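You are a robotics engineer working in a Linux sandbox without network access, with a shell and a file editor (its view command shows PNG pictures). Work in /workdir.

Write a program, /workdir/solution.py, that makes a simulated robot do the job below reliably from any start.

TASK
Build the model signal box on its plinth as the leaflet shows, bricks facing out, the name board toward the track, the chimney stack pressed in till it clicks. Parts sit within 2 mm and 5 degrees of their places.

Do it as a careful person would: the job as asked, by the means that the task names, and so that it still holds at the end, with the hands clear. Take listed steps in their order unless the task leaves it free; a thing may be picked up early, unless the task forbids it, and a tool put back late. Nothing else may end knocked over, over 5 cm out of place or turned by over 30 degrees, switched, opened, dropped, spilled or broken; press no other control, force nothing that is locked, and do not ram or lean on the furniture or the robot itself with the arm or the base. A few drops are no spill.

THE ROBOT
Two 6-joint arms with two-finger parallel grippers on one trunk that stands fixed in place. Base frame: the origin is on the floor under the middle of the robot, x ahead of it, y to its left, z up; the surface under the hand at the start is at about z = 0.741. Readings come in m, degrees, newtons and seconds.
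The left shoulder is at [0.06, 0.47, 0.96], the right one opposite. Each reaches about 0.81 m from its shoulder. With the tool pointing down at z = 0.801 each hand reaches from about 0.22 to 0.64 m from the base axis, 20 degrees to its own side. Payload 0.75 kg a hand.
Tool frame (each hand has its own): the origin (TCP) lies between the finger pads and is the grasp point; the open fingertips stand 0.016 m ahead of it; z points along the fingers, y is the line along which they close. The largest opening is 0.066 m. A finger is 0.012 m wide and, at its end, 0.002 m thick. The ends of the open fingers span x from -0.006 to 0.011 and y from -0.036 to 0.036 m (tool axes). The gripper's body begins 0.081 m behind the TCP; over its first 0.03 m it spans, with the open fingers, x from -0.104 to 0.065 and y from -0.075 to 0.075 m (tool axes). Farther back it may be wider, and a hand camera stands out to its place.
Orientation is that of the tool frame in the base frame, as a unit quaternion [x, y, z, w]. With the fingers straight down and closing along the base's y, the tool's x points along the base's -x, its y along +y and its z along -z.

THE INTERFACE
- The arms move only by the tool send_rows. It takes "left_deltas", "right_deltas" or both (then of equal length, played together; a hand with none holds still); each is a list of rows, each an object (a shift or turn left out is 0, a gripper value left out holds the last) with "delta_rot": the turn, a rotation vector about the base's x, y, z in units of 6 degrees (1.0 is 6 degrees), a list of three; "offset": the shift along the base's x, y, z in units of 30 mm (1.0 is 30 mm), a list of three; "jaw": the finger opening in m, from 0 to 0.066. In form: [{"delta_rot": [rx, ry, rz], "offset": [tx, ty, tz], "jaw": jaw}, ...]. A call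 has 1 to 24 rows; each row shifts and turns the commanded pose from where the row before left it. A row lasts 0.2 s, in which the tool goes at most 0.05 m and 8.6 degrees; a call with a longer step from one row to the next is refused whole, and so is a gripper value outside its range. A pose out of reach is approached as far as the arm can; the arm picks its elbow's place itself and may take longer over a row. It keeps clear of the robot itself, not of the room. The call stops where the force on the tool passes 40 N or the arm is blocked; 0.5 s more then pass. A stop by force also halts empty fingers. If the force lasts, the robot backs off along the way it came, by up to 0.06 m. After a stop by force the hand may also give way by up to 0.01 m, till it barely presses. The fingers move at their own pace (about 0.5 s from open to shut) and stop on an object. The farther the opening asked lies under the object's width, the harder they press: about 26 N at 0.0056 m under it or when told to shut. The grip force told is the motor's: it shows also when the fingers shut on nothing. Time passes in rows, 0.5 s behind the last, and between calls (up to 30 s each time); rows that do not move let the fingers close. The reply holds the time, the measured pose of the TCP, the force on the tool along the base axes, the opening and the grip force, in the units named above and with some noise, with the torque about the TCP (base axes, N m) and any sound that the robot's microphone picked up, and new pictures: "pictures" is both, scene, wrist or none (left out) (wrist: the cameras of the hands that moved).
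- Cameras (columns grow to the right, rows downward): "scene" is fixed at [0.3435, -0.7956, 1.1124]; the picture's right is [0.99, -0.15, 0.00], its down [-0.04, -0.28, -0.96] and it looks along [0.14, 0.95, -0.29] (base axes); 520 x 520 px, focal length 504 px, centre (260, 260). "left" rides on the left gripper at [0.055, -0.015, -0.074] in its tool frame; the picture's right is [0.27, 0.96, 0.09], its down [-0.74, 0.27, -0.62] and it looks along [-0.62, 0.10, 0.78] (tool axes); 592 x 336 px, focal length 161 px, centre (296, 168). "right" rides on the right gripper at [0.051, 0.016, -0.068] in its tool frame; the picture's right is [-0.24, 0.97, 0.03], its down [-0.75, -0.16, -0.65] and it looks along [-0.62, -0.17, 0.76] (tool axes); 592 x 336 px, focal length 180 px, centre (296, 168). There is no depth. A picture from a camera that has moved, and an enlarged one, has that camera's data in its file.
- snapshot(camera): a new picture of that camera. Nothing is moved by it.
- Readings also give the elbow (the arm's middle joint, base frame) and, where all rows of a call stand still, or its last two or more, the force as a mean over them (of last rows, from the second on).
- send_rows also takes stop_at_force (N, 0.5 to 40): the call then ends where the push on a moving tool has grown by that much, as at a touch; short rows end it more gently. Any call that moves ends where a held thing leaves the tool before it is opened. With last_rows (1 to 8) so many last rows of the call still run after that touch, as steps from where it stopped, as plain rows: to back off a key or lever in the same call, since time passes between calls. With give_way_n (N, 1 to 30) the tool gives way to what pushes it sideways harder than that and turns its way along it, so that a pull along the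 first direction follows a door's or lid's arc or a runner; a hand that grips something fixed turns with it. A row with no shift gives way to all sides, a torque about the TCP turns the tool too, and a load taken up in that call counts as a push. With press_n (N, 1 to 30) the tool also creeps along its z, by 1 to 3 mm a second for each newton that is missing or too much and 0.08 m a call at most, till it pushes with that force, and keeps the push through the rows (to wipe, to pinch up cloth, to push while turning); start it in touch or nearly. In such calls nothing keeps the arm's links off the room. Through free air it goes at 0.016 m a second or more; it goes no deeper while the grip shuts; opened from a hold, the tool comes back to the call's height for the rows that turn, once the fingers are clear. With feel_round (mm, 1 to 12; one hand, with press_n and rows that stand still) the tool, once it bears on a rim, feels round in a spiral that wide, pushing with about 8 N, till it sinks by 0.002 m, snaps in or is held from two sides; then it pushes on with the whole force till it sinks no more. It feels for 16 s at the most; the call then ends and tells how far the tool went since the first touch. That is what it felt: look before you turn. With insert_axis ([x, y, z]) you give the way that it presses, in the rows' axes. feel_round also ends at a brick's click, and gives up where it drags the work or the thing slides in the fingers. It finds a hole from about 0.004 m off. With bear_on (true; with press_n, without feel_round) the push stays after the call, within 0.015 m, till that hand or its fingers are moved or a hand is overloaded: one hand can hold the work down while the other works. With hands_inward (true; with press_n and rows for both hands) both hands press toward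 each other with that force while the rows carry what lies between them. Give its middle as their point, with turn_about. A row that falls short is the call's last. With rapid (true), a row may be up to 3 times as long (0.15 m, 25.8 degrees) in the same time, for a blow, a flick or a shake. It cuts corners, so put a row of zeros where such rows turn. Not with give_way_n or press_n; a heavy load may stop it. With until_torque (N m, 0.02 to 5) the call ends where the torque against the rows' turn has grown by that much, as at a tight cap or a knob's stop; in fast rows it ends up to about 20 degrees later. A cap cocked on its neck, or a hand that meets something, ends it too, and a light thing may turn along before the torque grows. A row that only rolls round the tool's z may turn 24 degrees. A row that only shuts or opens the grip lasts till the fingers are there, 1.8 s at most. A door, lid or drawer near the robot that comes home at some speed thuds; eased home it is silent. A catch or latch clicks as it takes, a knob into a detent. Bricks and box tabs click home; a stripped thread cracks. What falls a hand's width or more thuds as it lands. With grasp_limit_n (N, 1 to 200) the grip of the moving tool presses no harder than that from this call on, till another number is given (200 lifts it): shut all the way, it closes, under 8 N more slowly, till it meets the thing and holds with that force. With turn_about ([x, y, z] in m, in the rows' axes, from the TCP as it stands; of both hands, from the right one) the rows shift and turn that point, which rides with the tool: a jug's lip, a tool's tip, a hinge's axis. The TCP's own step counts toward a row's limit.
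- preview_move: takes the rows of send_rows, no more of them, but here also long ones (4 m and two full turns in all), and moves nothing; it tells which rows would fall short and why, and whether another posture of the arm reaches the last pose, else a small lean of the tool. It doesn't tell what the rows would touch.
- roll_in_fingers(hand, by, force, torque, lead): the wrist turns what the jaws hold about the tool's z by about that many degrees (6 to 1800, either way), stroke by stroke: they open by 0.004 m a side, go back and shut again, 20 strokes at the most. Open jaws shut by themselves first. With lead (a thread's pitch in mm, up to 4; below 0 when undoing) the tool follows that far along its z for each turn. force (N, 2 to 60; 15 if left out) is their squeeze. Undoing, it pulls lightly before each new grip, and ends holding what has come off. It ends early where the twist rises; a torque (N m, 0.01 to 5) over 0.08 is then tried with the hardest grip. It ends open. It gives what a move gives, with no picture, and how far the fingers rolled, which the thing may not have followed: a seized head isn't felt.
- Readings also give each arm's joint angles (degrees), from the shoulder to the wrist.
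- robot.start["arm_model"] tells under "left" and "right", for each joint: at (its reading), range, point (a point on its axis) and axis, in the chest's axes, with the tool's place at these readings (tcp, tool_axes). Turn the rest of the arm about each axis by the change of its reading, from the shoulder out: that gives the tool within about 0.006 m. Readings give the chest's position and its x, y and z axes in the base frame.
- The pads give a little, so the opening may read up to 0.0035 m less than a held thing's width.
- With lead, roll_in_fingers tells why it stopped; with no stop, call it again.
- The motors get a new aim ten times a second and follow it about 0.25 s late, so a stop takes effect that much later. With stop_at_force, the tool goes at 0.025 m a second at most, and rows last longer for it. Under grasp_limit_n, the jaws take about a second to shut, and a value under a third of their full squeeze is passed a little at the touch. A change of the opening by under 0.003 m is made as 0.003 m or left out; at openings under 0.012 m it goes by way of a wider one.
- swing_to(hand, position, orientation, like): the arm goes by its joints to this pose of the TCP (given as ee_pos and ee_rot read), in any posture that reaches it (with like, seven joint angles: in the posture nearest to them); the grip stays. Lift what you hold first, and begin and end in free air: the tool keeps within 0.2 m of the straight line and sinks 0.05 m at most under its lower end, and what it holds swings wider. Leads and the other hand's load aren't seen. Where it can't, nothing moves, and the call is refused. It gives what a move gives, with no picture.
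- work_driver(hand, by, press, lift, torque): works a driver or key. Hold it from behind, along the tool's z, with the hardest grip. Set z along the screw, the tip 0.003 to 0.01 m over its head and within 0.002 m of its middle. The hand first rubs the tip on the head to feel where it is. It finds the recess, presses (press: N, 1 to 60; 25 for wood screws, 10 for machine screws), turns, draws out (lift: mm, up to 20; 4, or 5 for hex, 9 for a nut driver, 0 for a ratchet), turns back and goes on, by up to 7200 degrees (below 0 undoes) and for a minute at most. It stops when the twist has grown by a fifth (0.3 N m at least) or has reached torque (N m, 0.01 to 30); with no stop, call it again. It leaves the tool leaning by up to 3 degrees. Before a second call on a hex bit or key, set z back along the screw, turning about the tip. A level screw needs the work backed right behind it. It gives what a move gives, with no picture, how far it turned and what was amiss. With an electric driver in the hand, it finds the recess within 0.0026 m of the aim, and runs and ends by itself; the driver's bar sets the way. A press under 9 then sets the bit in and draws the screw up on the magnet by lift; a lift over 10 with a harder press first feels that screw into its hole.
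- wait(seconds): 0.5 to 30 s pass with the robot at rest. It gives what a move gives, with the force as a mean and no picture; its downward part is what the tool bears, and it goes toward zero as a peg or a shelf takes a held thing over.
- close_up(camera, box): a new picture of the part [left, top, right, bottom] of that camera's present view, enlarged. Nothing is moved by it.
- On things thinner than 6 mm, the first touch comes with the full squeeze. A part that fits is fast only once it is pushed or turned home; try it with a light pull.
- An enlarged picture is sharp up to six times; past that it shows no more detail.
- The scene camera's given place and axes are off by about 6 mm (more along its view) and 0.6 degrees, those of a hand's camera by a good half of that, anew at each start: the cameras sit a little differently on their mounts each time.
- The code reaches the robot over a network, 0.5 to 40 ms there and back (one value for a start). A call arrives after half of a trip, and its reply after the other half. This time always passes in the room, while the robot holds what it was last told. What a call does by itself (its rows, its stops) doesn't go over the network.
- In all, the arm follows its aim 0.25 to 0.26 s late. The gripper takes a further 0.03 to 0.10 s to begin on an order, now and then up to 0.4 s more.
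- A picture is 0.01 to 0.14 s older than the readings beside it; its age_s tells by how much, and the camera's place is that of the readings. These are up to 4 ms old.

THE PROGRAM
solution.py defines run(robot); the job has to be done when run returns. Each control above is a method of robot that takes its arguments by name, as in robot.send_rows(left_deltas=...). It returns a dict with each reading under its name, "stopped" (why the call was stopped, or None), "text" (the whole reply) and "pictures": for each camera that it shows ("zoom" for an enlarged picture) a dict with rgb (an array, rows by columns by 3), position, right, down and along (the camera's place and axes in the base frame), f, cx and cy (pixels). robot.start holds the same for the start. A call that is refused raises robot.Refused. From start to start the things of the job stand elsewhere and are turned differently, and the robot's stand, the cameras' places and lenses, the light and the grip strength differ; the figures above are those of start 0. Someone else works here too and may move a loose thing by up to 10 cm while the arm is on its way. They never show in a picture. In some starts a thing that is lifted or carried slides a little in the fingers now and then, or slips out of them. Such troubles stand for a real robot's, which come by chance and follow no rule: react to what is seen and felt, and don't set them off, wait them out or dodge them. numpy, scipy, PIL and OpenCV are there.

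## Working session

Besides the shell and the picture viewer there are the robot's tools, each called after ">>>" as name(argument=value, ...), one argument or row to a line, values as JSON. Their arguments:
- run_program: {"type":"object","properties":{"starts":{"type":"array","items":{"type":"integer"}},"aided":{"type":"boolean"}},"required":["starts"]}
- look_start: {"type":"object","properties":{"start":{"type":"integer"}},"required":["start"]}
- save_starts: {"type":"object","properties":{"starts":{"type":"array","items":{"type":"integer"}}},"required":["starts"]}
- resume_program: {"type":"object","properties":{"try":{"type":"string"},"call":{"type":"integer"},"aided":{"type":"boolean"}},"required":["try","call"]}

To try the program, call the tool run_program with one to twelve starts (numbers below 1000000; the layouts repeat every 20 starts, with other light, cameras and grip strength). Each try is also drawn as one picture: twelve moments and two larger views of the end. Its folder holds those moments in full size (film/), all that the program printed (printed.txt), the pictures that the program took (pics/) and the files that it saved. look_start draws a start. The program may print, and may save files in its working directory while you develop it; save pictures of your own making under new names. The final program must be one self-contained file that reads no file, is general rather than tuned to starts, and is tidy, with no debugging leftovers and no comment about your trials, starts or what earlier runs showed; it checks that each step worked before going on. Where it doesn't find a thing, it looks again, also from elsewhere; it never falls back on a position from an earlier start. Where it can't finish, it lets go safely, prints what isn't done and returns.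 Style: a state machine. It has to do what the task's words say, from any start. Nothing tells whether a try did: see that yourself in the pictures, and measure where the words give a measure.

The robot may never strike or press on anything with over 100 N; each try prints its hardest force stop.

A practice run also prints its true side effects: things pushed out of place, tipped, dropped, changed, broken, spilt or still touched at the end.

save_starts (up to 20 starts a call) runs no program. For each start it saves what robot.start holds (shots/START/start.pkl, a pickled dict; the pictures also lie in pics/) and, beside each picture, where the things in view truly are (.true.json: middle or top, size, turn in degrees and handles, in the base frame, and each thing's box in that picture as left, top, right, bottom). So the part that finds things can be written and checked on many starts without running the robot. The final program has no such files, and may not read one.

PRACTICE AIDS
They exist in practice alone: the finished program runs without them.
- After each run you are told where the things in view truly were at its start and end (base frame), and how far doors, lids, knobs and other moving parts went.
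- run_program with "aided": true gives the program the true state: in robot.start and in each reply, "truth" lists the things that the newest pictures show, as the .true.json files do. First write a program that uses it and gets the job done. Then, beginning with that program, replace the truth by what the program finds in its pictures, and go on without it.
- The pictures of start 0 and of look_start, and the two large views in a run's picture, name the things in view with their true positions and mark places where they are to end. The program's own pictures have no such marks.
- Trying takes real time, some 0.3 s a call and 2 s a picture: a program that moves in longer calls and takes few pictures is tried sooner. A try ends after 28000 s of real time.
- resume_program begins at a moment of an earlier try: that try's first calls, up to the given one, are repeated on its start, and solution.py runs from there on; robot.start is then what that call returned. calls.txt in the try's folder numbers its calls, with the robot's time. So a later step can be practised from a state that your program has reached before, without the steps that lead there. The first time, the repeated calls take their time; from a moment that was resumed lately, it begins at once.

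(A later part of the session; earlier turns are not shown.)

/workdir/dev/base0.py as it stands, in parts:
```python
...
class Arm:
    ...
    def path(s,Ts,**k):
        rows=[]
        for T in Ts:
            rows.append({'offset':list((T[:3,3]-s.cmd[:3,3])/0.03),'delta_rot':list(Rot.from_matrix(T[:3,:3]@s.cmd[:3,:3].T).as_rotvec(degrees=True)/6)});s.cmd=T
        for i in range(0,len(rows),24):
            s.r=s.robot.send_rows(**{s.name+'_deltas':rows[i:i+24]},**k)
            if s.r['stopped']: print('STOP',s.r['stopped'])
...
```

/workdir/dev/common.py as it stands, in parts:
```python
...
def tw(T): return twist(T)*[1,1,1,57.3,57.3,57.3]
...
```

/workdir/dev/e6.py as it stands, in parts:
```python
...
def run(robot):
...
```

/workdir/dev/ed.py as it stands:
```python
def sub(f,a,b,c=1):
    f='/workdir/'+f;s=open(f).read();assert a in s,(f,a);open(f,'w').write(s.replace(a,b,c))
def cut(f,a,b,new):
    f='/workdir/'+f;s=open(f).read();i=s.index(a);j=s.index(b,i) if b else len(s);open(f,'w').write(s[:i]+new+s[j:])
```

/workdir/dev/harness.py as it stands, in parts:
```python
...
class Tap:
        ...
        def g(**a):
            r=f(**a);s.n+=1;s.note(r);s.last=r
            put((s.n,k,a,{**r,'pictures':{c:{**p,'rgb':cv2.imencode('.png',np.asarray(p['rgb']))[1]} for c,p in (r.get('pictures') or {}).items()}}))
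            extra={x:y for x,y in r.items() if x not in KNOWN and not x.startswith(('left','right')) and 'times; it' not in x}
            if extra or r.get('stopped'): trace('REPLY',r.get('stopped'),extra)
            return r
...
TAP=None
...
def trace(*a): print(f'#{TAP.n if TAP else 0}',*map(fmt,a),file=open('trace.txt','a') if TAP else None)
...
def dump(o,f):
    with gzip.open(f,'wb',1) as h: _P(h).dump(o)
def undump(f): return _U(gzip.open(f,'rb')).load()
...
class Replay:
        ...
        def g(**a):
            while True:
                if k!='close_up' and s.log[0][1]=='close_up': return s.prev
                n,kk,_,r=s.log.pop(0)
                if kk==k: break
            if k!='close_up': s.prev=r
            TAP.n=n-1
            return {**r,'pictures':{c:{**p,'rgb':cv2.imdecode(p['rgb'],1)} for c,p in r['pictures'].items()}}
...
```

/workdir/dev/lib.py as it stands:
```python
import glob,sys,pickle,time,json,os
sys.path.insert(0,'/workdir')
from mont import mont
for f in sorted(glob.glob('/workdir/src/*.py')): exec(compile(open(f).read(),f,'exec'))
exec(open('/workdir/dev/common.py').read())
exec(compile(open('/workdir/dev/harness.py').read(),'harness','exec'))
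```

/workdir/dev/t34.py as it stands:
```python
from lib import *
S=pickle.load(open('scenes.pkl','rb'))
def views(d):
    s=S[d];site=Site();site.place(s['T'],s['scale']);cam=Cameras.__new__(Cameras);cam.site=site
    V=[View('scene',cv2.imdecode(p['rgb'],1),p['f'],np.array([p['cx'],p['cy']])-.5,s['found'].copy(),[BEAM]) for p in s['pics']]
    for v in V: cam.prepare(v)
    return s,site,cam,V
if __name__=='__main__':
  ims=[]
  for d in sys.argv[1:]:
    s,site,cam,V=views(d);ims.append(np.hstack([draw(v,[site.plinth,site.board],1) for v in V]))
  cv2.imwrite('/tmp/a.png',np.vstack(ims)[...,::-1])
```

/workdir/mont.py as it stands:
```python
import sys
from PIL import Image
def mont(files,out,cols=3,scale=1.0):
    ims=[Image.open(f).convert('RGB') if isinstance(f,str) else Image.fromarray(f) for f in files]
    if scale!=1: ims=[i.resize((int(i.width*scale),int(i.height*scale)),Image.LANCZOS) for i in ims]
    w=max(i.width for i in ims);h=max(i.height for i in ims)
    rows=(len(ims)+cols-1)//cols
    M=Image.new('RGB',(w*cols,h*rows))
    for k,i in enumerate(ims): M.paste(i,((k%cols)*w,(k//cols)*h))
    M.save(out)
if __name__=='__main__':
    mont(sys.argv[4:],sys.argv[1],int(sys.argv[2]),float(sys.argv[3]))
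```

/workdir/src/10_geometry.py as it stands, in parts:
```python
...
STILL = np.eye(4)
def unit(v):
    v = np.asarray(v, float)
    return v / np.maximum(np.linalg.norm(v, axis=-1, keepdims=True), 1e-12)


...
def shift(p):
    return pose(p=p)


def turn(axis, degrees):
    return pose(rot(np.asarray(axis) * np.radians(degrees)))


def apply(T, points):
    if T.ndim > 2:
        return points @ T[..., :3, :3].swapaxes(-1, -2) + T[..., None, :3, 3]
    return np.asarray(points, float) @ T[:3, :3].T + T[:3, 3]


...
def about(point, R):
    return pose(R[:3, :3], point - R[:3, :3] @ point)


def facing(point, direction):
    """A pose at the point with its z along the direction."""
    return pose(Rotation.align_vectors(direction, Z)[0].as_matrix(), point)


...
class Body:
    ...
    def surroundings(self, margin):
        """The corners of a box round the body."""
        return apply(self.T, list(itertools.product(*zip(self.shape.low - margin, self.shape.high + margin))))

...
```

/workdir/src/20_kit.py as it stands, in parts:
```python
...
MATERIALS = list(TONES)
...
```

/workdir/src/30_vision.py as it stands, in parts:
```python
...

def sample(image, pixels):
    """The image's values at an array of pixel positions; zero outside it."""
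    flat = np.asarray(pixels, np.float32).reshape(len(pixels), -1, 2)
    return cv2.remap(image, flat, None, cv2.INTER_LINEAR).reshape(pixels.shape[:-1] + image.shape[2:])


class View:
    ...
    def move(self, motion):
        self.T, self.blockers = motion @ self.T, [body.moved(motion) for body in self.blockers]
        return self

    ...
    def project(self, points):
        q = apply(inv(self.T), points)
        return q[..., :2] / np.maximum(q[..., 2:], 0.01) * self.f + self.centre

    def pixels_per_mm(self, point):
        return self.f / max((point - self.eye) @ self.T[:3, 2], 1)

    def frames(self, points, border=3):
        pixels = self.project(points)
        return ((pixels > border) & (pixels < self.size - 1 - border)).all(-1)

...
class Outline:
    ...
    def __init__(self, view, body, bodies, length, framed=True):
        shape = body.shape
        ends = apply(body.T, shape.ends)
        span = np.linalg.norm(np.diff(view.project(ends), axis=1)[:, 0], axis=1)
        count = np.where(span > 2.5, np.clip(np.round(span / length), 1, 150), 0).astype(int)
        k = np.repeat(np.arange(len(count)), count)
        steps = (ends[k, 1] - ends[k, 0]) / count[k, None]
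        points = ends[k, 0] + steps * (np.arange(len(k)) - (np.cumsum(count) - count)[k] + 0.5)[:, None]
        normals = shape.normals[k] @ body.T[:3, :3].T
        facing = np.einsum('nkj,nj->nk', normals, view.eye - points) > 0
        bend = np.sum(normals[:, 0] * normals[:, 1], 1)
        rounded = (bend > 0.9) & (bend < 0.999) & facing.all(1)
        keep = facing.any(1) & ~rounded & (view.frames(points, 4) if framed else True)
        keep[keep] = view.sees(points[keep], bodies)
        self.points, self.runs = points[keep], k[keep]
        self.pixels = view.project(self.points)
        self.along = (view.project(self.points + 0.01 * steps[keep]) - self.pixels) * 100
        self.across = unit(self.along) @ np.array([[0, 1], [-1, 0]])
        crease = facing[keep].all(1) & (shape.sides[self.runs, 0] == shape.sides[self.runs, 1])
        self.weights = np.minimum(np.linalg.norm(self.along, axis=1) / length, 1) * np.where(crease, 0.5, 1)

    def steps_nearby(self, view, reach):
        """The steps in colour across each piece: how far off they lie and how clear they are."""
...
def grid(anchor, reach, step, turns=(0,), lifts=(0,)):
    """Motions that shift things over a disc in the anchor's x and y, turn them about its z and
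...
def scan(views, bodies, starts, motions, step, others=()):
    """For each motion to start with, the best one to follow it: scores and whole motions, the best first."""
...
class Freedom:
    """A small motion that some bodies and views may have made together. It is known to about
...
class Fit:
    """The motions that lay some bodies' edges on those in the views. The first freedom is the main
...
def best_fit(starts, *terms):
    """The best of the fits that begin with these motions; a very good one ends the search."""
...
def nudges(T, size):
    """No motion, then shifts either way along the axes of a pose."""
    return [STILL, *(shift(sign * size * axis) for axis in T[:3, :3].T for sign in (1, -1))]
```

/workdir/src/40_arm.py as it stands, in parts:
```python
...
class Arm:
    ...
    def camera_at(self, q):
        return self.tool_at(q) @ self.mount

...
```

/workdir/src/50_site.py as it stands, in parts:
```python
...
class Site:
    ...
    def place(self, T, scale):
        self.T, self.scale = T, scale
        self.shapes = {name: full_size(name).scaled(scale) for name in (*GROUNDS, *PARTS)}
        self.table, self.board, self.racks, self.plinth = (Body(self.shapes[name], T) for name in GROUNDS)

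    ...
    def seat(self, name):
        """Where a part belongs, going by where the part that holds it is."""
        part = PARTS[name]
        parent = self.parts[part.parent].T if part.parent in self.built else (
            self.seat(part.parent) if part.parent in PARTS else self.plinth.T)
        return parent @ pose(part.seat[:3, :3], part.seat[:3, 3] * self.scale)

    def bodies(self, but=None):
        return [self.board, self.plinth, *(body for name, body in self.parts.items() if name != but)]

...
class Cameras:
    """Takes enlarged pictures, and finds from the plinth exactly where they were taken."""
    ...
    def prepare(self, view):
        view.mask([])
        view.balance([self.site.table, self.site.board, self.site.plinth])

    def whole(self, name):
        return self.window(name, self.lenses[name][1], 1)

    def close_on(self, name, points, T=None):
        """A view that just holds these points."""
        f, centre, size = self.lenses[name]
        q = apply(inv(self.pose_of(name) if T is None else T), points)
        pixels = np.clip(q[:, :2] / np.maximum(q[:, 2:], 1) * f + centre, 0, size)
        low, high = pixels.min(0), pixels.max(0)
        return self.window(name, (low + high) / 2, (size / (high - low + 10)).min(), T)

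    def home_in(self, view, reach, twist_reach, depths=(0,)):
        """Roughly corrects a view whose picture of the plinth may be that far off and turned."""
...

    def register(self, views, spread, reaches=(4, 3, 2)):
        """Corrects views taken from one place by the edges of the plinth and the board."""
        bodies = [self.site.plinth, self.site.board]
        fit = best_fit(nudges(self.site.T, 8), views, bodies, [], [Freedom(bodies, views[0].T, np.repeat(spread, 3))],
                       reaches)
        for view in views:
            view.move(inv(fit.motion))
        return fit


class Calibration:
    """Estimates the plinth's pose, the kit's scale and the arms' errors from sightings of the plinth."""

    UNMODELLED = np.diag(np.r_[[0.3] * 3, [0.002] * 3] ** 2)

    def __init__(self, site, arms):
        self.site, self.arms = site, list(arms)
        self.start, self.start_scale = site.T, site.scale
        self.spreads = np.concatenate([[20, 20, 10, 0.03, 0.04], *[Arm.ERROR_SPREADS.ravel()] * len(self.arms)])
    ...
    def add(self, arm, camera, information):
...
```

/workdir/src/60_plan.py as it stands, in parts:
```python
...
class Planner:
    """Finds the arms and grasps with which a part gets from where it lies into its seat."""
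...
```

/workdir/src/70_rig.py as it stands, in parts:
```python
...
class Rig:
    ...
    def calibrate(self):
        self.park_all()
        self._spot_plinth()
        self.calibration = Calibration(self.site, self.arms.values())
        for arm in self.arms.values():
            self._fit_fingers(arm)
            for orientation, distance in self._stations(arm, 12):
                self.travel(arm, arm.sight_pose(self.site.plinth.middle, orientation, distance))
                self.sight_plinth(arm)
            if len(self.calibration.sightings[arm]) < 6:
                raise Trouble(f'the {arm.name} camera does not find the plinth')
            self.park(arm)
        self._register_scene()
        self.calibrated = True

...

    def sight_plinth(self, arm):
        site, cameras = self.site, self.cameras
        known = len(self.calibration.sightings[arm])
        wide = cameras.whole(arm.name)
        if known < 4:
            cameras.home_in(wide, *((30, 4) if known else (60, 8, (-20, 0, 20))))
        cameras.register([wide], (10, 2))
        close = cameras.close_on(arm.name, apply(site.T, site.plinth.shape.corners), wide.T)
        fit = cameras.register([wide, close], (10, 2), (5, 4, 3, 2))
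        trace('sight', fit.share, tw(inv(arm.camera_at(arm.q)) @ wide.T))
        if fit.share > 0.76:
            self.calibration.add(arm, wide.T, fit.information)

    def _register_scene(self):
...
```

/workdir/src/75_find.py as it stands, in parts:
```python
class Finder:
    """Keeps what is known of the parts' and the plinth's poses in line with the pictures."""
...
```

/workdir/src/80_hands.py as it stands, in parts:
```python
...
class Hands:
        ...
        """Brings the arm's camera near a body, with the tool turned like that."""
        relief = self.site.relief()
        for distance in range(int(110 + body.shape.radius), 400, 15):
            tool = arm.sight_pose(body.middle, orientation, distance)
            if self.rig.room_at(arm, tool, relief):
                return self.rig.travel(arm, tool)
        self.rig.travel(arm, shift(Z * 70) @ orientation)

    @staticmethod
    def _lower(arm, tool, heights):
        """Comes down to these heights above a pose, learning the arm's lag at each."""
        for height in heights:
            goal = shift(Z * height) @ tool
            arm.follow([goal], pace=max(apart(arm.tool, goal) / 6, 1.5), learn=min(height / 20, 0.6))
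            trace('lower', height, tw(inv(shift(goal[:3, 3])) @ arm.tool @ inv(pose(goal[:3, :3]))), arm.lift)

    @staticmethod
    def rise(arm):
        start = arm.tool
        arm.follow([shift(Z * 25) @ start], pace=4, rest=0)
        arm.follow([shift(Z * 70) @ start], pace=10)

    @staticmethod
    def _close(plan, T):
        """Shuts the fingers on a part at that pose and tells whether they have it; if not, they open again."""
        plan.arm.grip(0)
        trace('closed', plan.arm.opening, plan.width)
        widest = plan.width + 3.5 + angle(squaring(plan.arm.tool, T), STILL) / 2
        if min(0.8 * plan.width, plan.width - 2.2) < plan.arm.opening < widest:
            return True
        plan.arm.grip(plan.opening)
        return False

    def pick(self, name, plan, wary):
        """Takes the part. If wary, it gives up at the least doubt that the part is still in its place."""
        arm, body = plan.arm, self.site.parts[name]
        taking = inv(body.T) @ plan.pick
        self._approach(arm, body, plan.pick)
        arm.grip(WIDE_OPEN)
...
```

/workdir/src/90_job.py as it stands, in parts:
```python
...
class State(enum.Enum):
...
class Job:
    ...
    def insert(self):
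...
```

View /tmp/a.png

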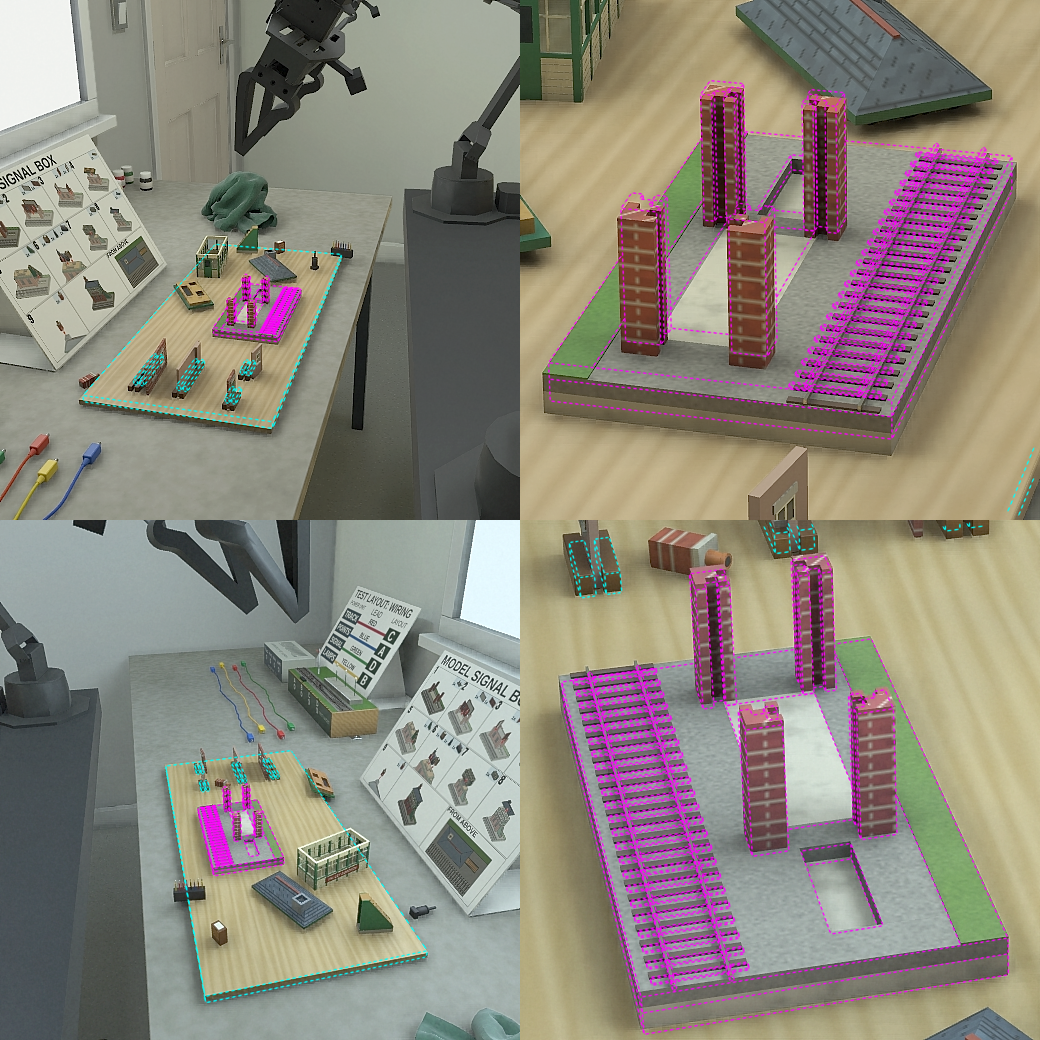

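```bash
cd /workdir/dev && mkdir -p cases && cat > mk_track.py <<'EOF'
from lib import *
import lib
class Stop(Exception): pass
lib.trace=lambda *a:None;lib.show=lambda *a:None
orig=Finder.track
for d in sys.argv[1:]:
    R=Replay(d,0);full=R.log
    for f in sorted(glob.glob(f'/workdir/runs/{d}/k*_CARRY.pkl')):
        k=int(f.split('/')[-1][1:5]);R.log=[l for l in full if l[0]>k];lib.TAP=Tap(R,k);cnt=[0]
        job,_=undump(f);job.planner=Planner(job.site,job.rig.arms.values(),job.name)
        def w(j,s):
            if s.name not in('CARRY','INSERT'): raise Stop
        lib.watch=w
        def tr(self,views,others=()):
            dump((job,views,others),f'cases/t_{d}_{lib.TAP.n:04d}.pkl');raise Stop
        Finder.track=tr
        try: job.run(State.CARRY)
        except Stop: pass
        except Exception as e: print(d,k,repr(e))
EOF
export OMP_NUM_THREADS=1; (python mk_track.py 023_start37 023_start27 023_start22 & python mk_track.py 023_start24 023_start25; wait); ls cases | wc -l; du -sh cases; df -h /workdir | tail -1; cd ..; for d in 22 24 25 27 37; do echo $d; grep -h " slid " runs/023_start$d/trace.txt | sed 's/\[[^]]*\]//g' | awk '{printf "%s:%s/%s/%s ", $1,substr($4,3),substr($5,3),substr($6,3)}END{print ""}'; done
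```

```text
INSERT: the left arm stopped: stopped in row 9 (left hand): the force on the tool passed its limit at 40 N (the readings are from after the stop); the commanded pose is now the measured one
55
166M	cases
/dev/vda        252G   13G   69G  16% /
22
#220:97/88/91 #233:96/87/91 #237:96/88/91 #242:96/85/91 #253:93/90/91 #260:94/89/90 #308:97/88/87 #318:95/87/86 #323:95/88/86 #332:93/88/88 #339:95/89/88 #388:86/87/88 #399:85/87/89 #406:84/86/89 #411:83/86/88 #419:82/85/86 #426:93/87/89 #473:82/88/84 #484:79/88/84 #488:79/88/84 #493:76/87/83 #500:75/88/84 #507:77/87/85 #585:93/86/89 #596:89/87/89 #603:89/87/89 #607:91/87/88 #614:95/86/90 #659:88/87/89 #670:90/85/88 #674:88/85/88 #681:94/88/89 #726:87/86/81 #735:85/86/81 #740:86/86/76 #747:86/86/84 #826:93/88/82 #835:85/88/80 #840:89/88/79 #847:90/88/83 #888:95/87/82 #900:93/88/82 #905:96/87/82 #912:95/88/82 #952:85/87/88 #964:84/88/85 #969:82/87/86 #973:86/86/86 #980:91/87/86 #1018:57/82/80 #1029:87/81/76 #1033:91/83/77 #1040:88/81/77 #1081:94/82/72 #1090:93/82/74 #1095:89/83/72 #1109:94/81/81 #1122:97/82/83 
24
#370:98/86/94 #380:98/83/94 #385:98/81/93 #394:94/81/93 #401:96/81/91 #449:95/84/90 #459:94/82/92 #464:94/82/91 #475:92/81/92 #482:93/81/93 #534:81/86/91 #545:83/82/94 #552:81/82/92 #559:78/81/93 #564:80/82/93 #570:80/79/95 #574:82/80/94 #579:76/79/94 #585:74/80/96 #592:86/77/91 #701:86/77/88 #711:87/78/87 #716:81/77/87 #720:84/77/86 #727:85/77/87 #734:60/77/87 #823:96/78/51 #834:96/77/56 #838:94/78/73 #845:99/77/72 #889:90/83/43 #900:86/80/44 #905:86/80/44 #909:86/80/43 #916:90/80/42 #963:93/80/56 #974:95/81/76 #981:93/81/75 #985:93/82/76 #990:91/82/75 #997:94/80/75 #1039:97/81/43 #1047:94/81/47 #1052:94/80/43 #1059:94/80/42 #1104:93/84/63 #1115:89/82/75 #1120:94/82/87 #1127:93/81/87 #1167:78/85/52 #1178:70/82/43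 #1185:77/81/46 #1189:81/82/55 #1196:93/83/72 #1258:00/80/49 #1266:00/82/50 #1270:83/83/50 #1277:98/81/50 #1387:93/81/83 #1398:89/82/83 #1405:87/81/82 #1412:87/82/83 #1418:91/81/83 #1428:87/81/82 #1433:86/81/83 #1446:89/82/77 #1464:93/82/77 
25
#219:93/80/96 #232:93/79/95 #239:92/79/95 #244:92/79/95 #249:94/79/95 #253:94/78/96 #263:93/79/96 #270:94/78/95 #317:90/77/93 #328:89/77/93 #333:84/77/92 #343:88/78/92 #350:89/79/92 #402:60/79/89 #413:58/78/90 #419:62/78/90 #432:58/78/90 #438:56/79/89 #443:63/77/87 #449:67/76/88 #454:69/76/87 #461:82/78/91 #506:71/81/94 #519:69/79/92 #526:69/79/93 #533:70/79/92 #538:66/78/91 #544:67/78/89 #549:70/78/89 #556:71/78/90 #647:95/77/91 #658:94/76/91 #662:94/76/92 #669:94/76/92 #713:90/77/81 #724:94/77/81 #731:93/77/79 #738:94/76/80 #744:94/76/81 #756:94/76/78 #763:94/76/82 #770:95/76/80 #775:94/76/78 #782:99/77/80 #829:93/78/80 #842:93/78/81 #847:92/78/82 #852:93/78/81 #859:97/78/81 #901:98/82/83 #912:98/82/84 #917:89/82/83 #924:96/80/84 #966:97/79/84 #976:98/78/84 #981:97/79/84 #988:96/78/84 #1027:69/83/78 #1037:79/79/78 #1043:70/82/80 #1055:80/80/80 #1061:71/81/80 #1071:81/79/77 #1075:77/79/75 #1079:76/78/73 #1086:93/79/74 #1125:00/80/77 #1134:74/80/80 #1138:00/80/80 #1145:97/81/79 #1185:88/80/86 #1196:87/79/83 #1204:87/80/84 #1211:87/81/86 #1217:87/82/86 #1228:87/81/85 #1235:86/81/85 #1241:85/82/88 #1246:82/81/86 #1250:85/82/85 #1264:96/81/84 #1283:95/80/86 
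27
#217:92/67/72 #227:95/56/94 #234:96/56/94 #239:96/56/95 #244:96/55/95 #250:97/52/96 #254:96/53/94 #260:96/53/94 #267:95/53/94 #315:89/65/77 #326:88/64/79 #333:89/64/79 #340:89/64/79 #346:91/64/76 #359:89/64/78 #365:89/65/78 #376:89/62/79 #383:92/52/93 #388:95/54/94 #394:95/56/93 #406:95/55/93 #412:94/57/93 #421:95/54/93 #426:93/53/94 #436:93/51/93 #440:93/50/93 #447:94/53/93 #499:81/59/91 #509:78/56/92 #514:80/56/91 #519:85/58/94 #526:86/51/92 #533:87/53/92 #579:74/52/92 #592:73/55/88 #599:76/55/88 #605:76/54/88 #610:74/55/87 #614:70/54/89 #621:73/54/88 #625:73/54/88 #632:76/55/88 #715:96/55/88 #725:95/55/87 #729:95/54/87 #736:98/53/89 #781:92/57/85 #833:81/62/80 #884:84/61/79 #894:76/55/82 #910:60/55/76 #922:88/62/83 #933:90/60/86 #943:80/62/84 #999:82/56/70 #1010:84/54/67 #1017:81/55/68 #1024:81/54/68 #1029:81/54/70 #1036:87/54/71 #1079:84/56/70 #1090:84/56/71 #1096:84/56/72 #1102:83/57/71 #1114:86/58/71 #1121:85/57/72 #1128:84/57/71 #1134:83/56/70 #1145:79/58/72 #1152:80/59/71 #1159:78/58/71 #1165:80/58/70 #1177:78/60/70 #1184:79/55/73 #1189:93/55/84 #1196:93/51/85 #1239:93/52/82 #1251:93/54/81 #1258:93/55/81 #1265:92/50/83 #1271:92/53/82 #1281:93/53/82 #1287:92/53/82 #1292:90/52/81 #1299:96/50/81 #1341:95/57/86 #1349:94/56/83 #1354:90/56/85 #1361:96/55/84 #1401:76/61/82 #1412:68/59/83 #1416:71/59/82 #1420:77/57/81 #1427:88/60/82 #1466:87/63/74 #1475:86/60/71 #1479:87/62/71 #1486:95/65/70 #1566:97/62/86 #1579:97/62/85 #1586:71/65/79 #1593:72/64/80 #1599:90/64/81 #1609:86/61/84 #1616:97/61/85 #1629:98/63/84 #1636:99/62/83 #1643:99/61/84 #1649:98/62/83 #1662:99/62/83 #1669:98/63/83 #1676:99/61/83 #1683:79/62/85 #1696:82/63/85 #1703:86/66/84 #1709:81/66/84 #1715:90/59/84 #1728:89/65/84 #1735:87/64/86 #1741:90/65/86 #1800:56/60/88 #1812:65/63/88 #1818:66/63/87 #1829:70/61/88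 #1834:70/64/86 #1841:75/64/87 #1853:69/64/86 #1859:65/65/86 #1869:70/63/87 #1875:67/63/88 #1888:69/64/87 #1895:67/65/88 #1902:69/65/88 #1908:72/66/87 #1918:63/64/83 #1923:78/64/87 #1939:65/63/86 #1952:67/63/85 
37
#207:98/73/69 #218:96/71/68 #225:96/72/68 #232:96/71/68 #238:97/73/69 #249:95/70/68 #256:96/71/68 #263:95/71/68 #269:97/74/69 #282:95/66/69 #286:96/67/69 #292:96/69/70 #305:94/67/69 #312:95/68/69 #319:96/69/70 #325:98/71/69 #336:97/69/69 #343:95/69/67 #350:95/69/68 #356:97/71/71 #367:95/69/68 #374:95/69/68 #381:96/69/67 #456:97/72/93 #468:97/71/94 #473:92/70/94 #483:90/65/93 #490:89/63/91 #502:59/92/90 #718:96/74/92 #731:98/72/92 #738:96/72/92 #742:97/72/91 #748:97/75/92 #758:97/70/93 #763:95/68/91 #772:93/63/92 #779:94/63/90 #790:62/93/90 
```

```bash
cd /workdir && cat > /tmp/e.py <<'EOF'
import sys;sys.path.insert(0,'/workdir/dev')
from ed import *
f='src/30_vision.py'
sub(f,"""* np.where(crease, 0.5, 1)
""","""* np.where(crease, 0.5, 1)
        self.weights[shape.sides[self.runs, 0] == MATERIALS.index('sleeper')] *= SLEEPER   # one looks like the next
""")
sub(f,"def sample(","SLEEPER = 0.25\n\ndef sample(")
EOF
python /tmp/e.py; cd dev; cat > t35.py <<'EOF'
from t34 import *
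import lib
def seek(views,bodies,others,spread,mode):
    mid=bodies[0].middle;ray=unit(mid-views[0].eye);fr=[Freedom(bodies,views[0].T,np.repeat(spread,3))]
    starts=[STILL]
    if mode>=1:
        S0=[shift(ray*d*spread[0])@about(mid,turn(ray,a*spread[1])) for d in(-1,0,1) for a in(-1,0,1)]
        found=scan(views[-1:],bodies[:1],S0,grid(facing(mid,ray),10,1),1.5,[*bodies,*others]);starts=[m for _,m in found[:1]]
    if mode>=2: starts=[n@starts[0] for n in nudges(bodies[0].T,4)]
    best=None
    for s in starts:
        f=Fit(views,bodies,others,fr,(12,8,6,4,3,2),s)
        if not best or f.share>best.share: best=f
    return best
def dev(v,A,B,pts):
    return np.abs(v.project(apply(A,pts))-v.project(apply(B,pts))).max()/v.pixels_per_mm(pts.mean(0))
def compare(tag,views,bodies,others,spread):
    R=[]
    for w in (1,.25,0.02):
        for mode in (0,1,2):
            lib.SLEEPER=w;t0=time.time();f=seek(views,bodies,others,spread,mode);t=time.time()-t0
            lib.SLEEPER=.25;g=Fit(views,bodies,others,[Freedom(bodies,views[0].T,np.repeat(spread,3))],(2,2),f.motion);R.append((g.share,g.motion,t))
    b=max(R,key=lambda r:r[0]);pts=apply(bodies[0].T,bodies[0].shape.corners);pts=pts[views[-1].frames(pts)]
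    print(tag,f'{b[0]:.2f}',' '.join(f'{dev(views[-1],m,b[1],pts):4.1f}'+(' |' if i%3==2 else '') for i,(s,m,t) in enumerate(R)),tw(inv(views[0].T)@inv(b[1])@views[0].T).round(1),f'{R[4][2]:.1f}s {R[5][2]:.1f}s',flush=True)
if __name__=='__main__':
  if sys.argv[1]=='s':
    for d in S:
        s,site,cam,V=views(d)
        for v in V: v.T=s['given'].copy();cam.prepare(v)
        cam.home_in(V[0],40,2,(-25,0,25));V[1].T=V[0].T.copy();cam.prepare(V[1])
        compare(d,V,[site.plinth,site.board],[],(20,2))
  else:
    for f in sorted(glob.glob('cases/t_*'))[::2]:
        job,V,others=undump(f)
        if len(V)>2: compare(f[8:-4],V[2:],job.site.building,others,(4,1))
EOF
export OMP_NUM_THREADS=1; (timeout 560 python t35.py s > /tmp/o1 2>&1 & timeout 560 python t35.py w > /tmp/o2 2>&1; wait); cat /tmp/o1 /tmp/o2
```

```text
017_start13 0.75  0.0  0.0  0.0 |  0.0  0.0  0.0 |  0.0  0.0  0.0 | [ 7.5  8.6  1.8  0.7 -0.3  0.7] 0.2s 0.8s
017_start19 0.74  2.1  0.0  0.0 |  0.0  0.0  0.0 |  0.0  0.0  0.0 | [ -5.2  -2.1 -10.6  -0.2   0.3  -0. ] 0.2s 0.8s
017_start2 0.81  0.0  0.0  0.0 |  0.0  0.0  0.0 |  0.0  0.0  0.0 | [-13.9  -3.   11.7  -0.4   0.6  -2. ] 0.1s 0.8s
017_start6 0.79  0.0  0.0  0.0 |  0.0  0.0  0.0 |  0.0  0.0  0.0 | [ -2.6  -4.  -13.9  -0.1   0.1  -0.3] 0.2s 0.9s
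018_start0 0.76  4.1  1.3  0.0 |  4.1  0.0  0.0 |  3.0  0.0  0.0 | [  2.8 -14.8  -2.7  -1.2  -0.2   0.3] 0.2s 0.9s
018_start1 0.74  0.0  0.0  0.0 |  0.0  0.0  0.0 |  0.0  0.0  0.0 | [-1.1 -0.8  2.2 -0.1  0.2 -0.3] 0.2s 0.8s
018_start10 0.89  0.0  0.0  0.0 |  0.0  0.0  0.0 |  0.0  0.0  0.0 | [-6.4  0.2  6.6 -0.1  0.3 -0.2] 0.1s 0.7s
018_start11 0.73  1.6  0.0  0.0 |  0.0  0.0  0.0 |  0.0  0.0  0.0 | [ 3.8 -0.2 -4.4  0.1 -0.1  0.4] 0.2s 0.9s
018_start3 0.75  0.2  0.0  0.0 |  0.0  0.0  0.0 |  0.0  0.0  0.0 | [14.9  2.5  6.7  0.1 -0.7 -0.1] 0.2s 0.8s
018_start4 0.79  0.0  0.0  0.0 |  0.0  0.0  0.0 |  0.0  0.0  0.0 | [-4.5 -3.   8.6 -0.1  0.3 -0.1] 0.1s 0.7s
018_start5 0.76  0.0  1.2  0.0 |  0.0  0.0  0.0 |  0.0  0.0  0.0 | [-13.   13.6  12.    0.6   0.6   0.3] 0.2s 0.8s
018_start7 0.81  2.2  0.0  0.0 |  1.6  0.0  0.0 |  0.0  0.0  0.0 | [ 4.2  2.3 19.  -0.1 -0.3 -0.5] 0.2s 0.8s
018_start8 0.76  1.7  0.0  0.0 |  0.0  0.0  0.0 |  0.0  0.0  0.0 | [-3.  -0.4  6.4 -0.2  0.2 -0. ] 0.2s 0.8s
018_start9 0.75  0.0  0.0  0.0 |  0.0  0.0  0.0 |  0.0  0.0  0.0 | [ 6.4  0.1 -0.1 -0.  -0.3  0.2] 0.2s 0.8s
020_start12 0.79  0.0  1.2  0.0 |  0.0  0.0  0.0 |  0.0  0.0  0.0 | [-2.7 -6.1  1.7 -0.3 -0.1 -1. ] 0.1s 0.7s
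020_start14 0.74  1.8  0.0  0.0 |  0.0  0.0  0.0 |  0.0  0.0  0.0 | [  4.6 -15.9 -16.5  -0.9  -0.6  -1.6] 0.2s 0.8s
020_start15 0.76  0.0  0.0  0.0 |  0.0  0.0  0.0 |  0.0  0.0  0.0 | [-10.2   6.9   0.8   0.4   0.7   0. ] 0.2s 0.8s
021_start16 0.85  2.4  0.0  0.0 |  0.0  0.0  0.0 |  0.0  0.0  0.0 | [ 7.1  5.7  9.4  0.2 -0.3  0.2] 0.1s 0.7s
021_start17 0.77  2.3  0.0  0.0 |  0.0  0.0  0.0 |  0.0  0.0  0.0 | [-13.2 -15.7  -0.1  -0.7   0.5  -1.6] 0.1s 0.7s
021_start18 0.80  2.0  0.0  0.0 |  0.0  0.0  0.0 |  0.0  0.0  0.0 | [ 8.4  1.5 -3.9  0.2 -0.6 -0.4] 0.1s 0.7s
022_start27 0.81  1.6  0.0  0.0 |  0.0  0.0  0.0 |  0.0  0.0  0.0 | [ 3.2 -8.9 -7.8 -0.4 -0.2  0.6] 0.1s 0.7s
023_start22 0.81  2.3  0.0  0.0 |  0.0  1.0  0.0 |  0.0  0.0  0.0 | [-18.3   7.3  11.3   0.4   1.   -1.8] 0.1s 0.7s
023_start24 0.84  0.0  0.0  0.0 |  0.0  0.0  0.0 |  0.0  0.0  0.0 | [-16.6 -14.9 -14.3  -0.7   0.6  -1.7] 0.1s 0.7s
023_start25 0.77  2.0  0.0  0.0 |  0.0  0.0  0.0 |  0.0  0.0  0.0 | [-19.  -12.2  -0.8  -0.6   1.2   0.6] 0.2s 0.8s
023_start27 0.82  1.6  0.0  0.0 |  0.0  0.0  0.0 |  0.0  0.0  0.0 | [ 3.2 -9.  -7.2 -0.4 -0.1  0.6] 0.1s 0.7s
023_start37 0.80  0.0  0.0  0.0 |  0.0  0.0  0.0 |  0.0  0.0  0.0 | [-1.2 -3.6  1.8 -0.4  0.2  0.6] 0.1s 0.8s
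023_start22_0220 0.87  0.0  0.0  0.0 |  0.0  0.0  0.0 |  0.0  0.0  0.0 | [ 0.1  0.2  0.6  0.  -0.  -0.1] 0.1s 0.4s
023_start22_0388 0.83  0.0  0.0  0.0 |  0.0  0.0  0.0 |  0.0  0.0  0.0 | [-1.2 -0.3  0.6  0.1  0.1  0. ] 0.2s 0.7s
023_start22_0585 0.85  0.0  0.0  0.0 |  0.0  0.0  0.0 |  0.0  0.0  0.0 | [ 0.8 -0.4  0.7  0.1 -0.2 -0. ] 0.2s 0.8s
023_start22_0726 0.81  0.0  0.0  0.0 |  0.0  0.0  0.0 |  0.1  0.0  0.0 | [ 4.2 -0.4  0.6 -0.  -0.6 -0.1] 0.2s 0.8s
023_start22_0888 0.76  0.0  0.0  0.0 |  0.0  0.0  0.0 |  0.0  0.0  0.0 | [-0.4 -0.3 -0.   0.1  0.  -0.1] 0.3s 1.5s
023_start22_1018 0.80  0.0  0.0  0.0 |  0.0  0.0  0.0 |  0.0  0.0  0.0 | [ 0.4 -0.9  1.   0.1  0.   0.2] 0.3s 1.8s
023_start24_0370 0.93  0.0  0.0  0.0 |  0.0  0.0  0.0 |  0.0  0.0  0.0 | [ 0.3 -0.1 -0.   0.1  0.  -0.1] 0.1s 0.4s
023_start24_0534 0.90  0.0  0.0  0.0 |  0.0  0.0  0.0 |  0.0  0.0  0.0 | [-0.5 -0.1  1.2  0.1  0.2  0.2] 0.1s 0.7s
023_start24_0823 0.84 12.1  0.0  0.0 |  9.8  0.0  0.0 | 10.6  0.0  0.0 | [ 4.1 -3.4  0.3 -0.1  0.3  0.8] 0.2s 0.9s
023_start24_0963 0.80 14.4  0.0  0.0 | 15.5  0.0  0.0 | 15.1  0.0  0.0 | [ 1.5 -7.1 -2.9  0.   0.1  0.4] 0.2s 1.0s
023_start24_1104 0.84  6.6  0.0  0.0 |  4.5  0.0  0.0 |  0.0  0.0  0.0 | [ 1.1 -4.1 -0.8 -0.1  0.1  0.5] 0.2s 1.3s
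023_start24_1258 0.85 10.8  0.0  0.0 |  8.4  0.0  0.0 |  8.4  0.0  0.0 | [ 3.3 -2.7  0.2 -0.3  0.3  0.9] 0.3s 1.6s
023_start25_0219 0.95  0.0  0.0  0.0 |  0.0  0.0  0.0 |  0.0  0.0  0.0 | [-0.2  1.1  0.6  0.3  0.1  0. ] 0.1s 0.3s
023_start25_0402 0.87  0.0  0.0  0.0 |  0.0  0.0  0.0 |  0.0  0.0  0.0 | [-0.  -0.5  0.   0.1  0.1  0.2] 0.1s 0.6s
023_start25_0647 0.88  0.0  0.0  0.0 |  0.0  0.0  0.0 |  0.0  0.0  0.0 | [-0.2  0.9  0.3  0.1  0.   0.1] 0.2s 0.7s
023_start25_0829 0.78  0.0  0.0  0.0 |  0.0  0.0  0.0 |  0.0  0.0  0.0 | [ 0.1  0.3 -0.1  0.  -0.2 -0.1] 0.2s 1.0s
023_start25_0966 0.77  0.0  0.0  0.0 |  0.0  0.0  0.0 |  0.0  0.0  0.0 | [ 0.6  0.4  0.4 -0.  -0.2 -0.1] 0.2s 1.3s
023_start25_1125 0.74  0.0  0.0  0.0 |  0.0  0.0  0.0 |  0.0  0.0  0.0 | [ 1.6 -0.1  0.7  0.  -0.3 -0.1] 0.3s 1.7s
023_start27_0217 0.93 13.4  0.0  0.0 | 13.5  0.0  0.0 | 12.1  0.0  0.0 | [10.7  4.7  4.   0.2 -0.1  0.1] 0.1s 0.3s
023_start27_0499 0.88  5.6  0.0  0.0 |  5.9  0.0  0.0 |  6.8  0.0  0.0 | [ 4.4 -1.4  1.1  0.2  0.1  0. ] 0.1s 0.6s
023_start27_0715 0.83  0.0  0.0  0.0 |  0.0  0.0  0.0 |  0.0  0.0  0.0 | [-1.6 -0.2  0.3  0.1  0.2  0.5] 0.2s 0.8s
023_start27_0833 0.76  9.1  0.0  0.0 |  9.1  0.0  0.0 |  9.1  0.1  0.1 | [-2.8  8.6 -1.2  0.   0.1  0.6] 0.2s 0.9s
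023_start27_0999 0.61  0.0  0.0  0.0 |  0.0  0.0  0.0 |  0.8  0.8  1.1 | [ 0.8  1.4  0.4  0.2 -0.4 -0. ] 0.2s 0.9s
023_start27_1239 0.82  0.0  0.0  0.0 |  0.0  0.0  0.0 |  0.0  0.0  0.0 | [ 0.4  2.7  2.7  0.7 -0.2 -0.1] 0.2s 0.9s
023_start27_1401 0.80  0.0  0.0  0.0 |  0.0  0.0  0.0 |  0.0  0.0  0.0 | [ 1.4  0.5  0.8  0.1 -0.4 -0. ] 0.3s 1.5s
023_start27_1566 0.83  0.0  0.0  0.0 |  0.0  0.0  0.0 |  0.0  0.0  0.0 | [-1.  -1.   0.2 -0.6 -0.   0.1] 0.3s 2.0s
023_start37_0207 0.93  3.7  0.0  0.0 |  3.7  0.0  0.0 |  0.0  0.0  0.0 | [-1.1 -0.   0.1 -0.1 -0.1 -0.4] 0.1s 0.4s
023_start37_0718 0.89  3.6  0.0  0.0 |  3.6  0.0  0.0 |  3.6  0.0  0.0 | [-6.6 -0.3  1.8  0.1 -0.1  0. ] 0.1s 0.4s
```

```bash
cd /workdir && cat > /tmp/e.py <<'EOF'
import sys;sys.path.insert(0,'/workdir/dev')
from ed import *
f='src/30_vision.py'
sub(f,"SLEEPER = 0.25\n\ndef sample(","def sample(")
sub(f,"*= SLEEPER   # one looks like the next","*= 0.2    # one looks like the next")
f='src/50_site.py'
cut(f,"    def register(","class Calibration",'''    @staticmethod
    def register(views, bodies, spread, others=()):
        """Finds by the edges of some bodies how far off views are that were taken from one place. The last view
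        is the closest; `spread` is the shift and turn to be expected."""
        middle = bodies[0].middle
        ray = unit(middle - views[0].eye)
        starts = [shift(ray * depth * spread[0]) @ about(middle, turn(ray, roll * spread[1]))
                  for depth, roll in itertools.product((-1, 0, 1), repeat=2)]
        start = scan(views[-1:], bodies[:1], starts, grid(facing(middle, ray), 14, 1), 1.5, [*bodies, *others])[0][1]
        return best_fit([*(nudges(bodies[0].T, 4) @ start), STILL], views, bodies, others,
                        [Freedom(bodies, views[0].T, np.repeat(spread, 3))], (12, 8, 6, 4, 3, 2))

    def sight_plinth(self, name, spread, *search):
        """A camera's pose as its pictures of the plinth and the board tell it, and the fit that says so."""
        bodies, wide = [self.site.plinth, self.site.board], self.whole(name)
        if search:
            self.home_in(wide, *search)
        wide.move(inv(self.register([wide], bodies, spread).motion))
        fit = self.register([wide, self.close_on(name, bodies[0].surroundings(0), wide.T)], bodies, spread)
        return inv(fit.motion) @ wide.T, fit


''')
f='src/70_rig.py'
cut(f,"\n    def sight_plinth(",None,'')
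sub(f,'''                self.sight_plinth(arm)
''','''                known = len(self.calibration.sightings[arm])
                search = (60, 8, (-20, 0, 20)) if not known else (30, 4) if known < 4 else ()
                camera, fit = self.cameras.sight_plinth(arm.name, (10, 2), *search)
                trace('sight', fit.share, tw(inv(arm.camera_at(arm.q)) @ camera))
                if fit.share > 0.76:
                    self.calibration.add(arm, camera, fit.information)
''')
sub(f,'''        self._register_scene()
''','''        self.cameras.scene_pose, fit = self.cameras.sight_plinth('scene', (20, 2), 40, 2, (-25, 0, 25))
        trace('scene', fit.share)
''')
sub('src/50_site.py',"bodies[0].surroundings(0), wide.T","apply(bodies[0].T, bodies[0].shape.corners), wide.T")
EOF
python /tmp/e.py; cd dev; cat > t36.py <<'EOF'
from lib import *
for f in sorted(glob.glob('cases/t_*'))[int(sys.argv[1])::2]:
    job,V,others=undump(f);B=job.site.building;v=V[0]
    a=Fit([v],B,others,[Freedom(B,v.T,np.repeat((2,.3),3))],(8,5,3,2));b=Cameras.register([v],B,(3,.3),others);p=job.site.seat(job.name)[:3,3]
    n=sum(t[1] for t in a.tallies.values())
    if b.share-a.share>.02 or a.share<.75: print(f[8:-4],job.name,f'{n:.0f} {a.share:.2f} {b.share:.2f}',apply(a.motion,p)-p,apply(b.motion,p)-p)
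EOF
export OMP_NUM_THREADS=1; (python t36.py 0 > /tmp/o1 2>&1 & python t36.py 1 > /tmp/o2 2>&1; wait); cat /tmp/o1 /tmp/o2 | sort
```

```text
023_start22_1018 roof 12 0.53 0.53 [ 0.46  0.05 -0.14] [ 0.49  0.04 -0.15]
023_start24_0701 door wall 369 0.53 0.85 [-0.62 -0.19 -0.38] [-0.41  3.46 -0.54]
023_start24_1258 roof 0 0.00 0.00 [ 0. -0. -0.] [ 2.48 14.41  0.75]
023_start25_0402 one-window wall 219 0.69 0.70 [-0.34  0.3   1.32] [-0.35  0.3   1.33]
023_start25_0506 door wall 380 0.69 0.69 [0.47 0.2  0.37] [0.47 0.2  0.37]
023_start25_1027 cabin 256 0.76 0.79 [ 0.51  0.05 -0.38] [ 0.52  0.07 -0.21]
023_start25_1125 roof 0 0.00 0.88 [ 0. -0. -0.] [-0.79 11.21  2.8 ]
023_start27_0217 flue wall 278 0.75 0.95 [3.26 2.16 0.27] [  2.18 -11.    -0.04]
023_start27_0315 two-window wall 229 0.68 0.88 [ 2.87 -0.12 -0.17] [  1.81 -11.22  -0.16]
023_start27_0499 one-window wall 204 0.69 0.82 [ 1.64 -0.64  1.11] [ 1.6  -4.32 -0.34]
023_start27_0579 door wall 373 0.42 0.74 [-0.06 -0.52 -0.77] [  1.5  -11.16  -0.19]
023_start27_0781 stairs 209 0.24 0.70 [ 1.17 -0.35  1.43] [  3.77 -10.99  -0.12]
023_start27_0833 stairs 211 0.44 0.77 [ 1.15 -0.32 -1.03] [ 2.95 -7.95 -0.3 ]
023_start27_1800 chimney 200 0.37 0.73 [-0.29  0.19  1.37] [  0.78 -10.94  -0.06]
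023_start37_0456 flue wall 314 0.76 0.96 [-0.09  1.98 -0.21] [-0.06  5.45 -0.23]
023_start37_0718 flue wall 274 0.39 0.95 [-1.61 -0.44  0.28] [-5.46  4.87  0.54]
```

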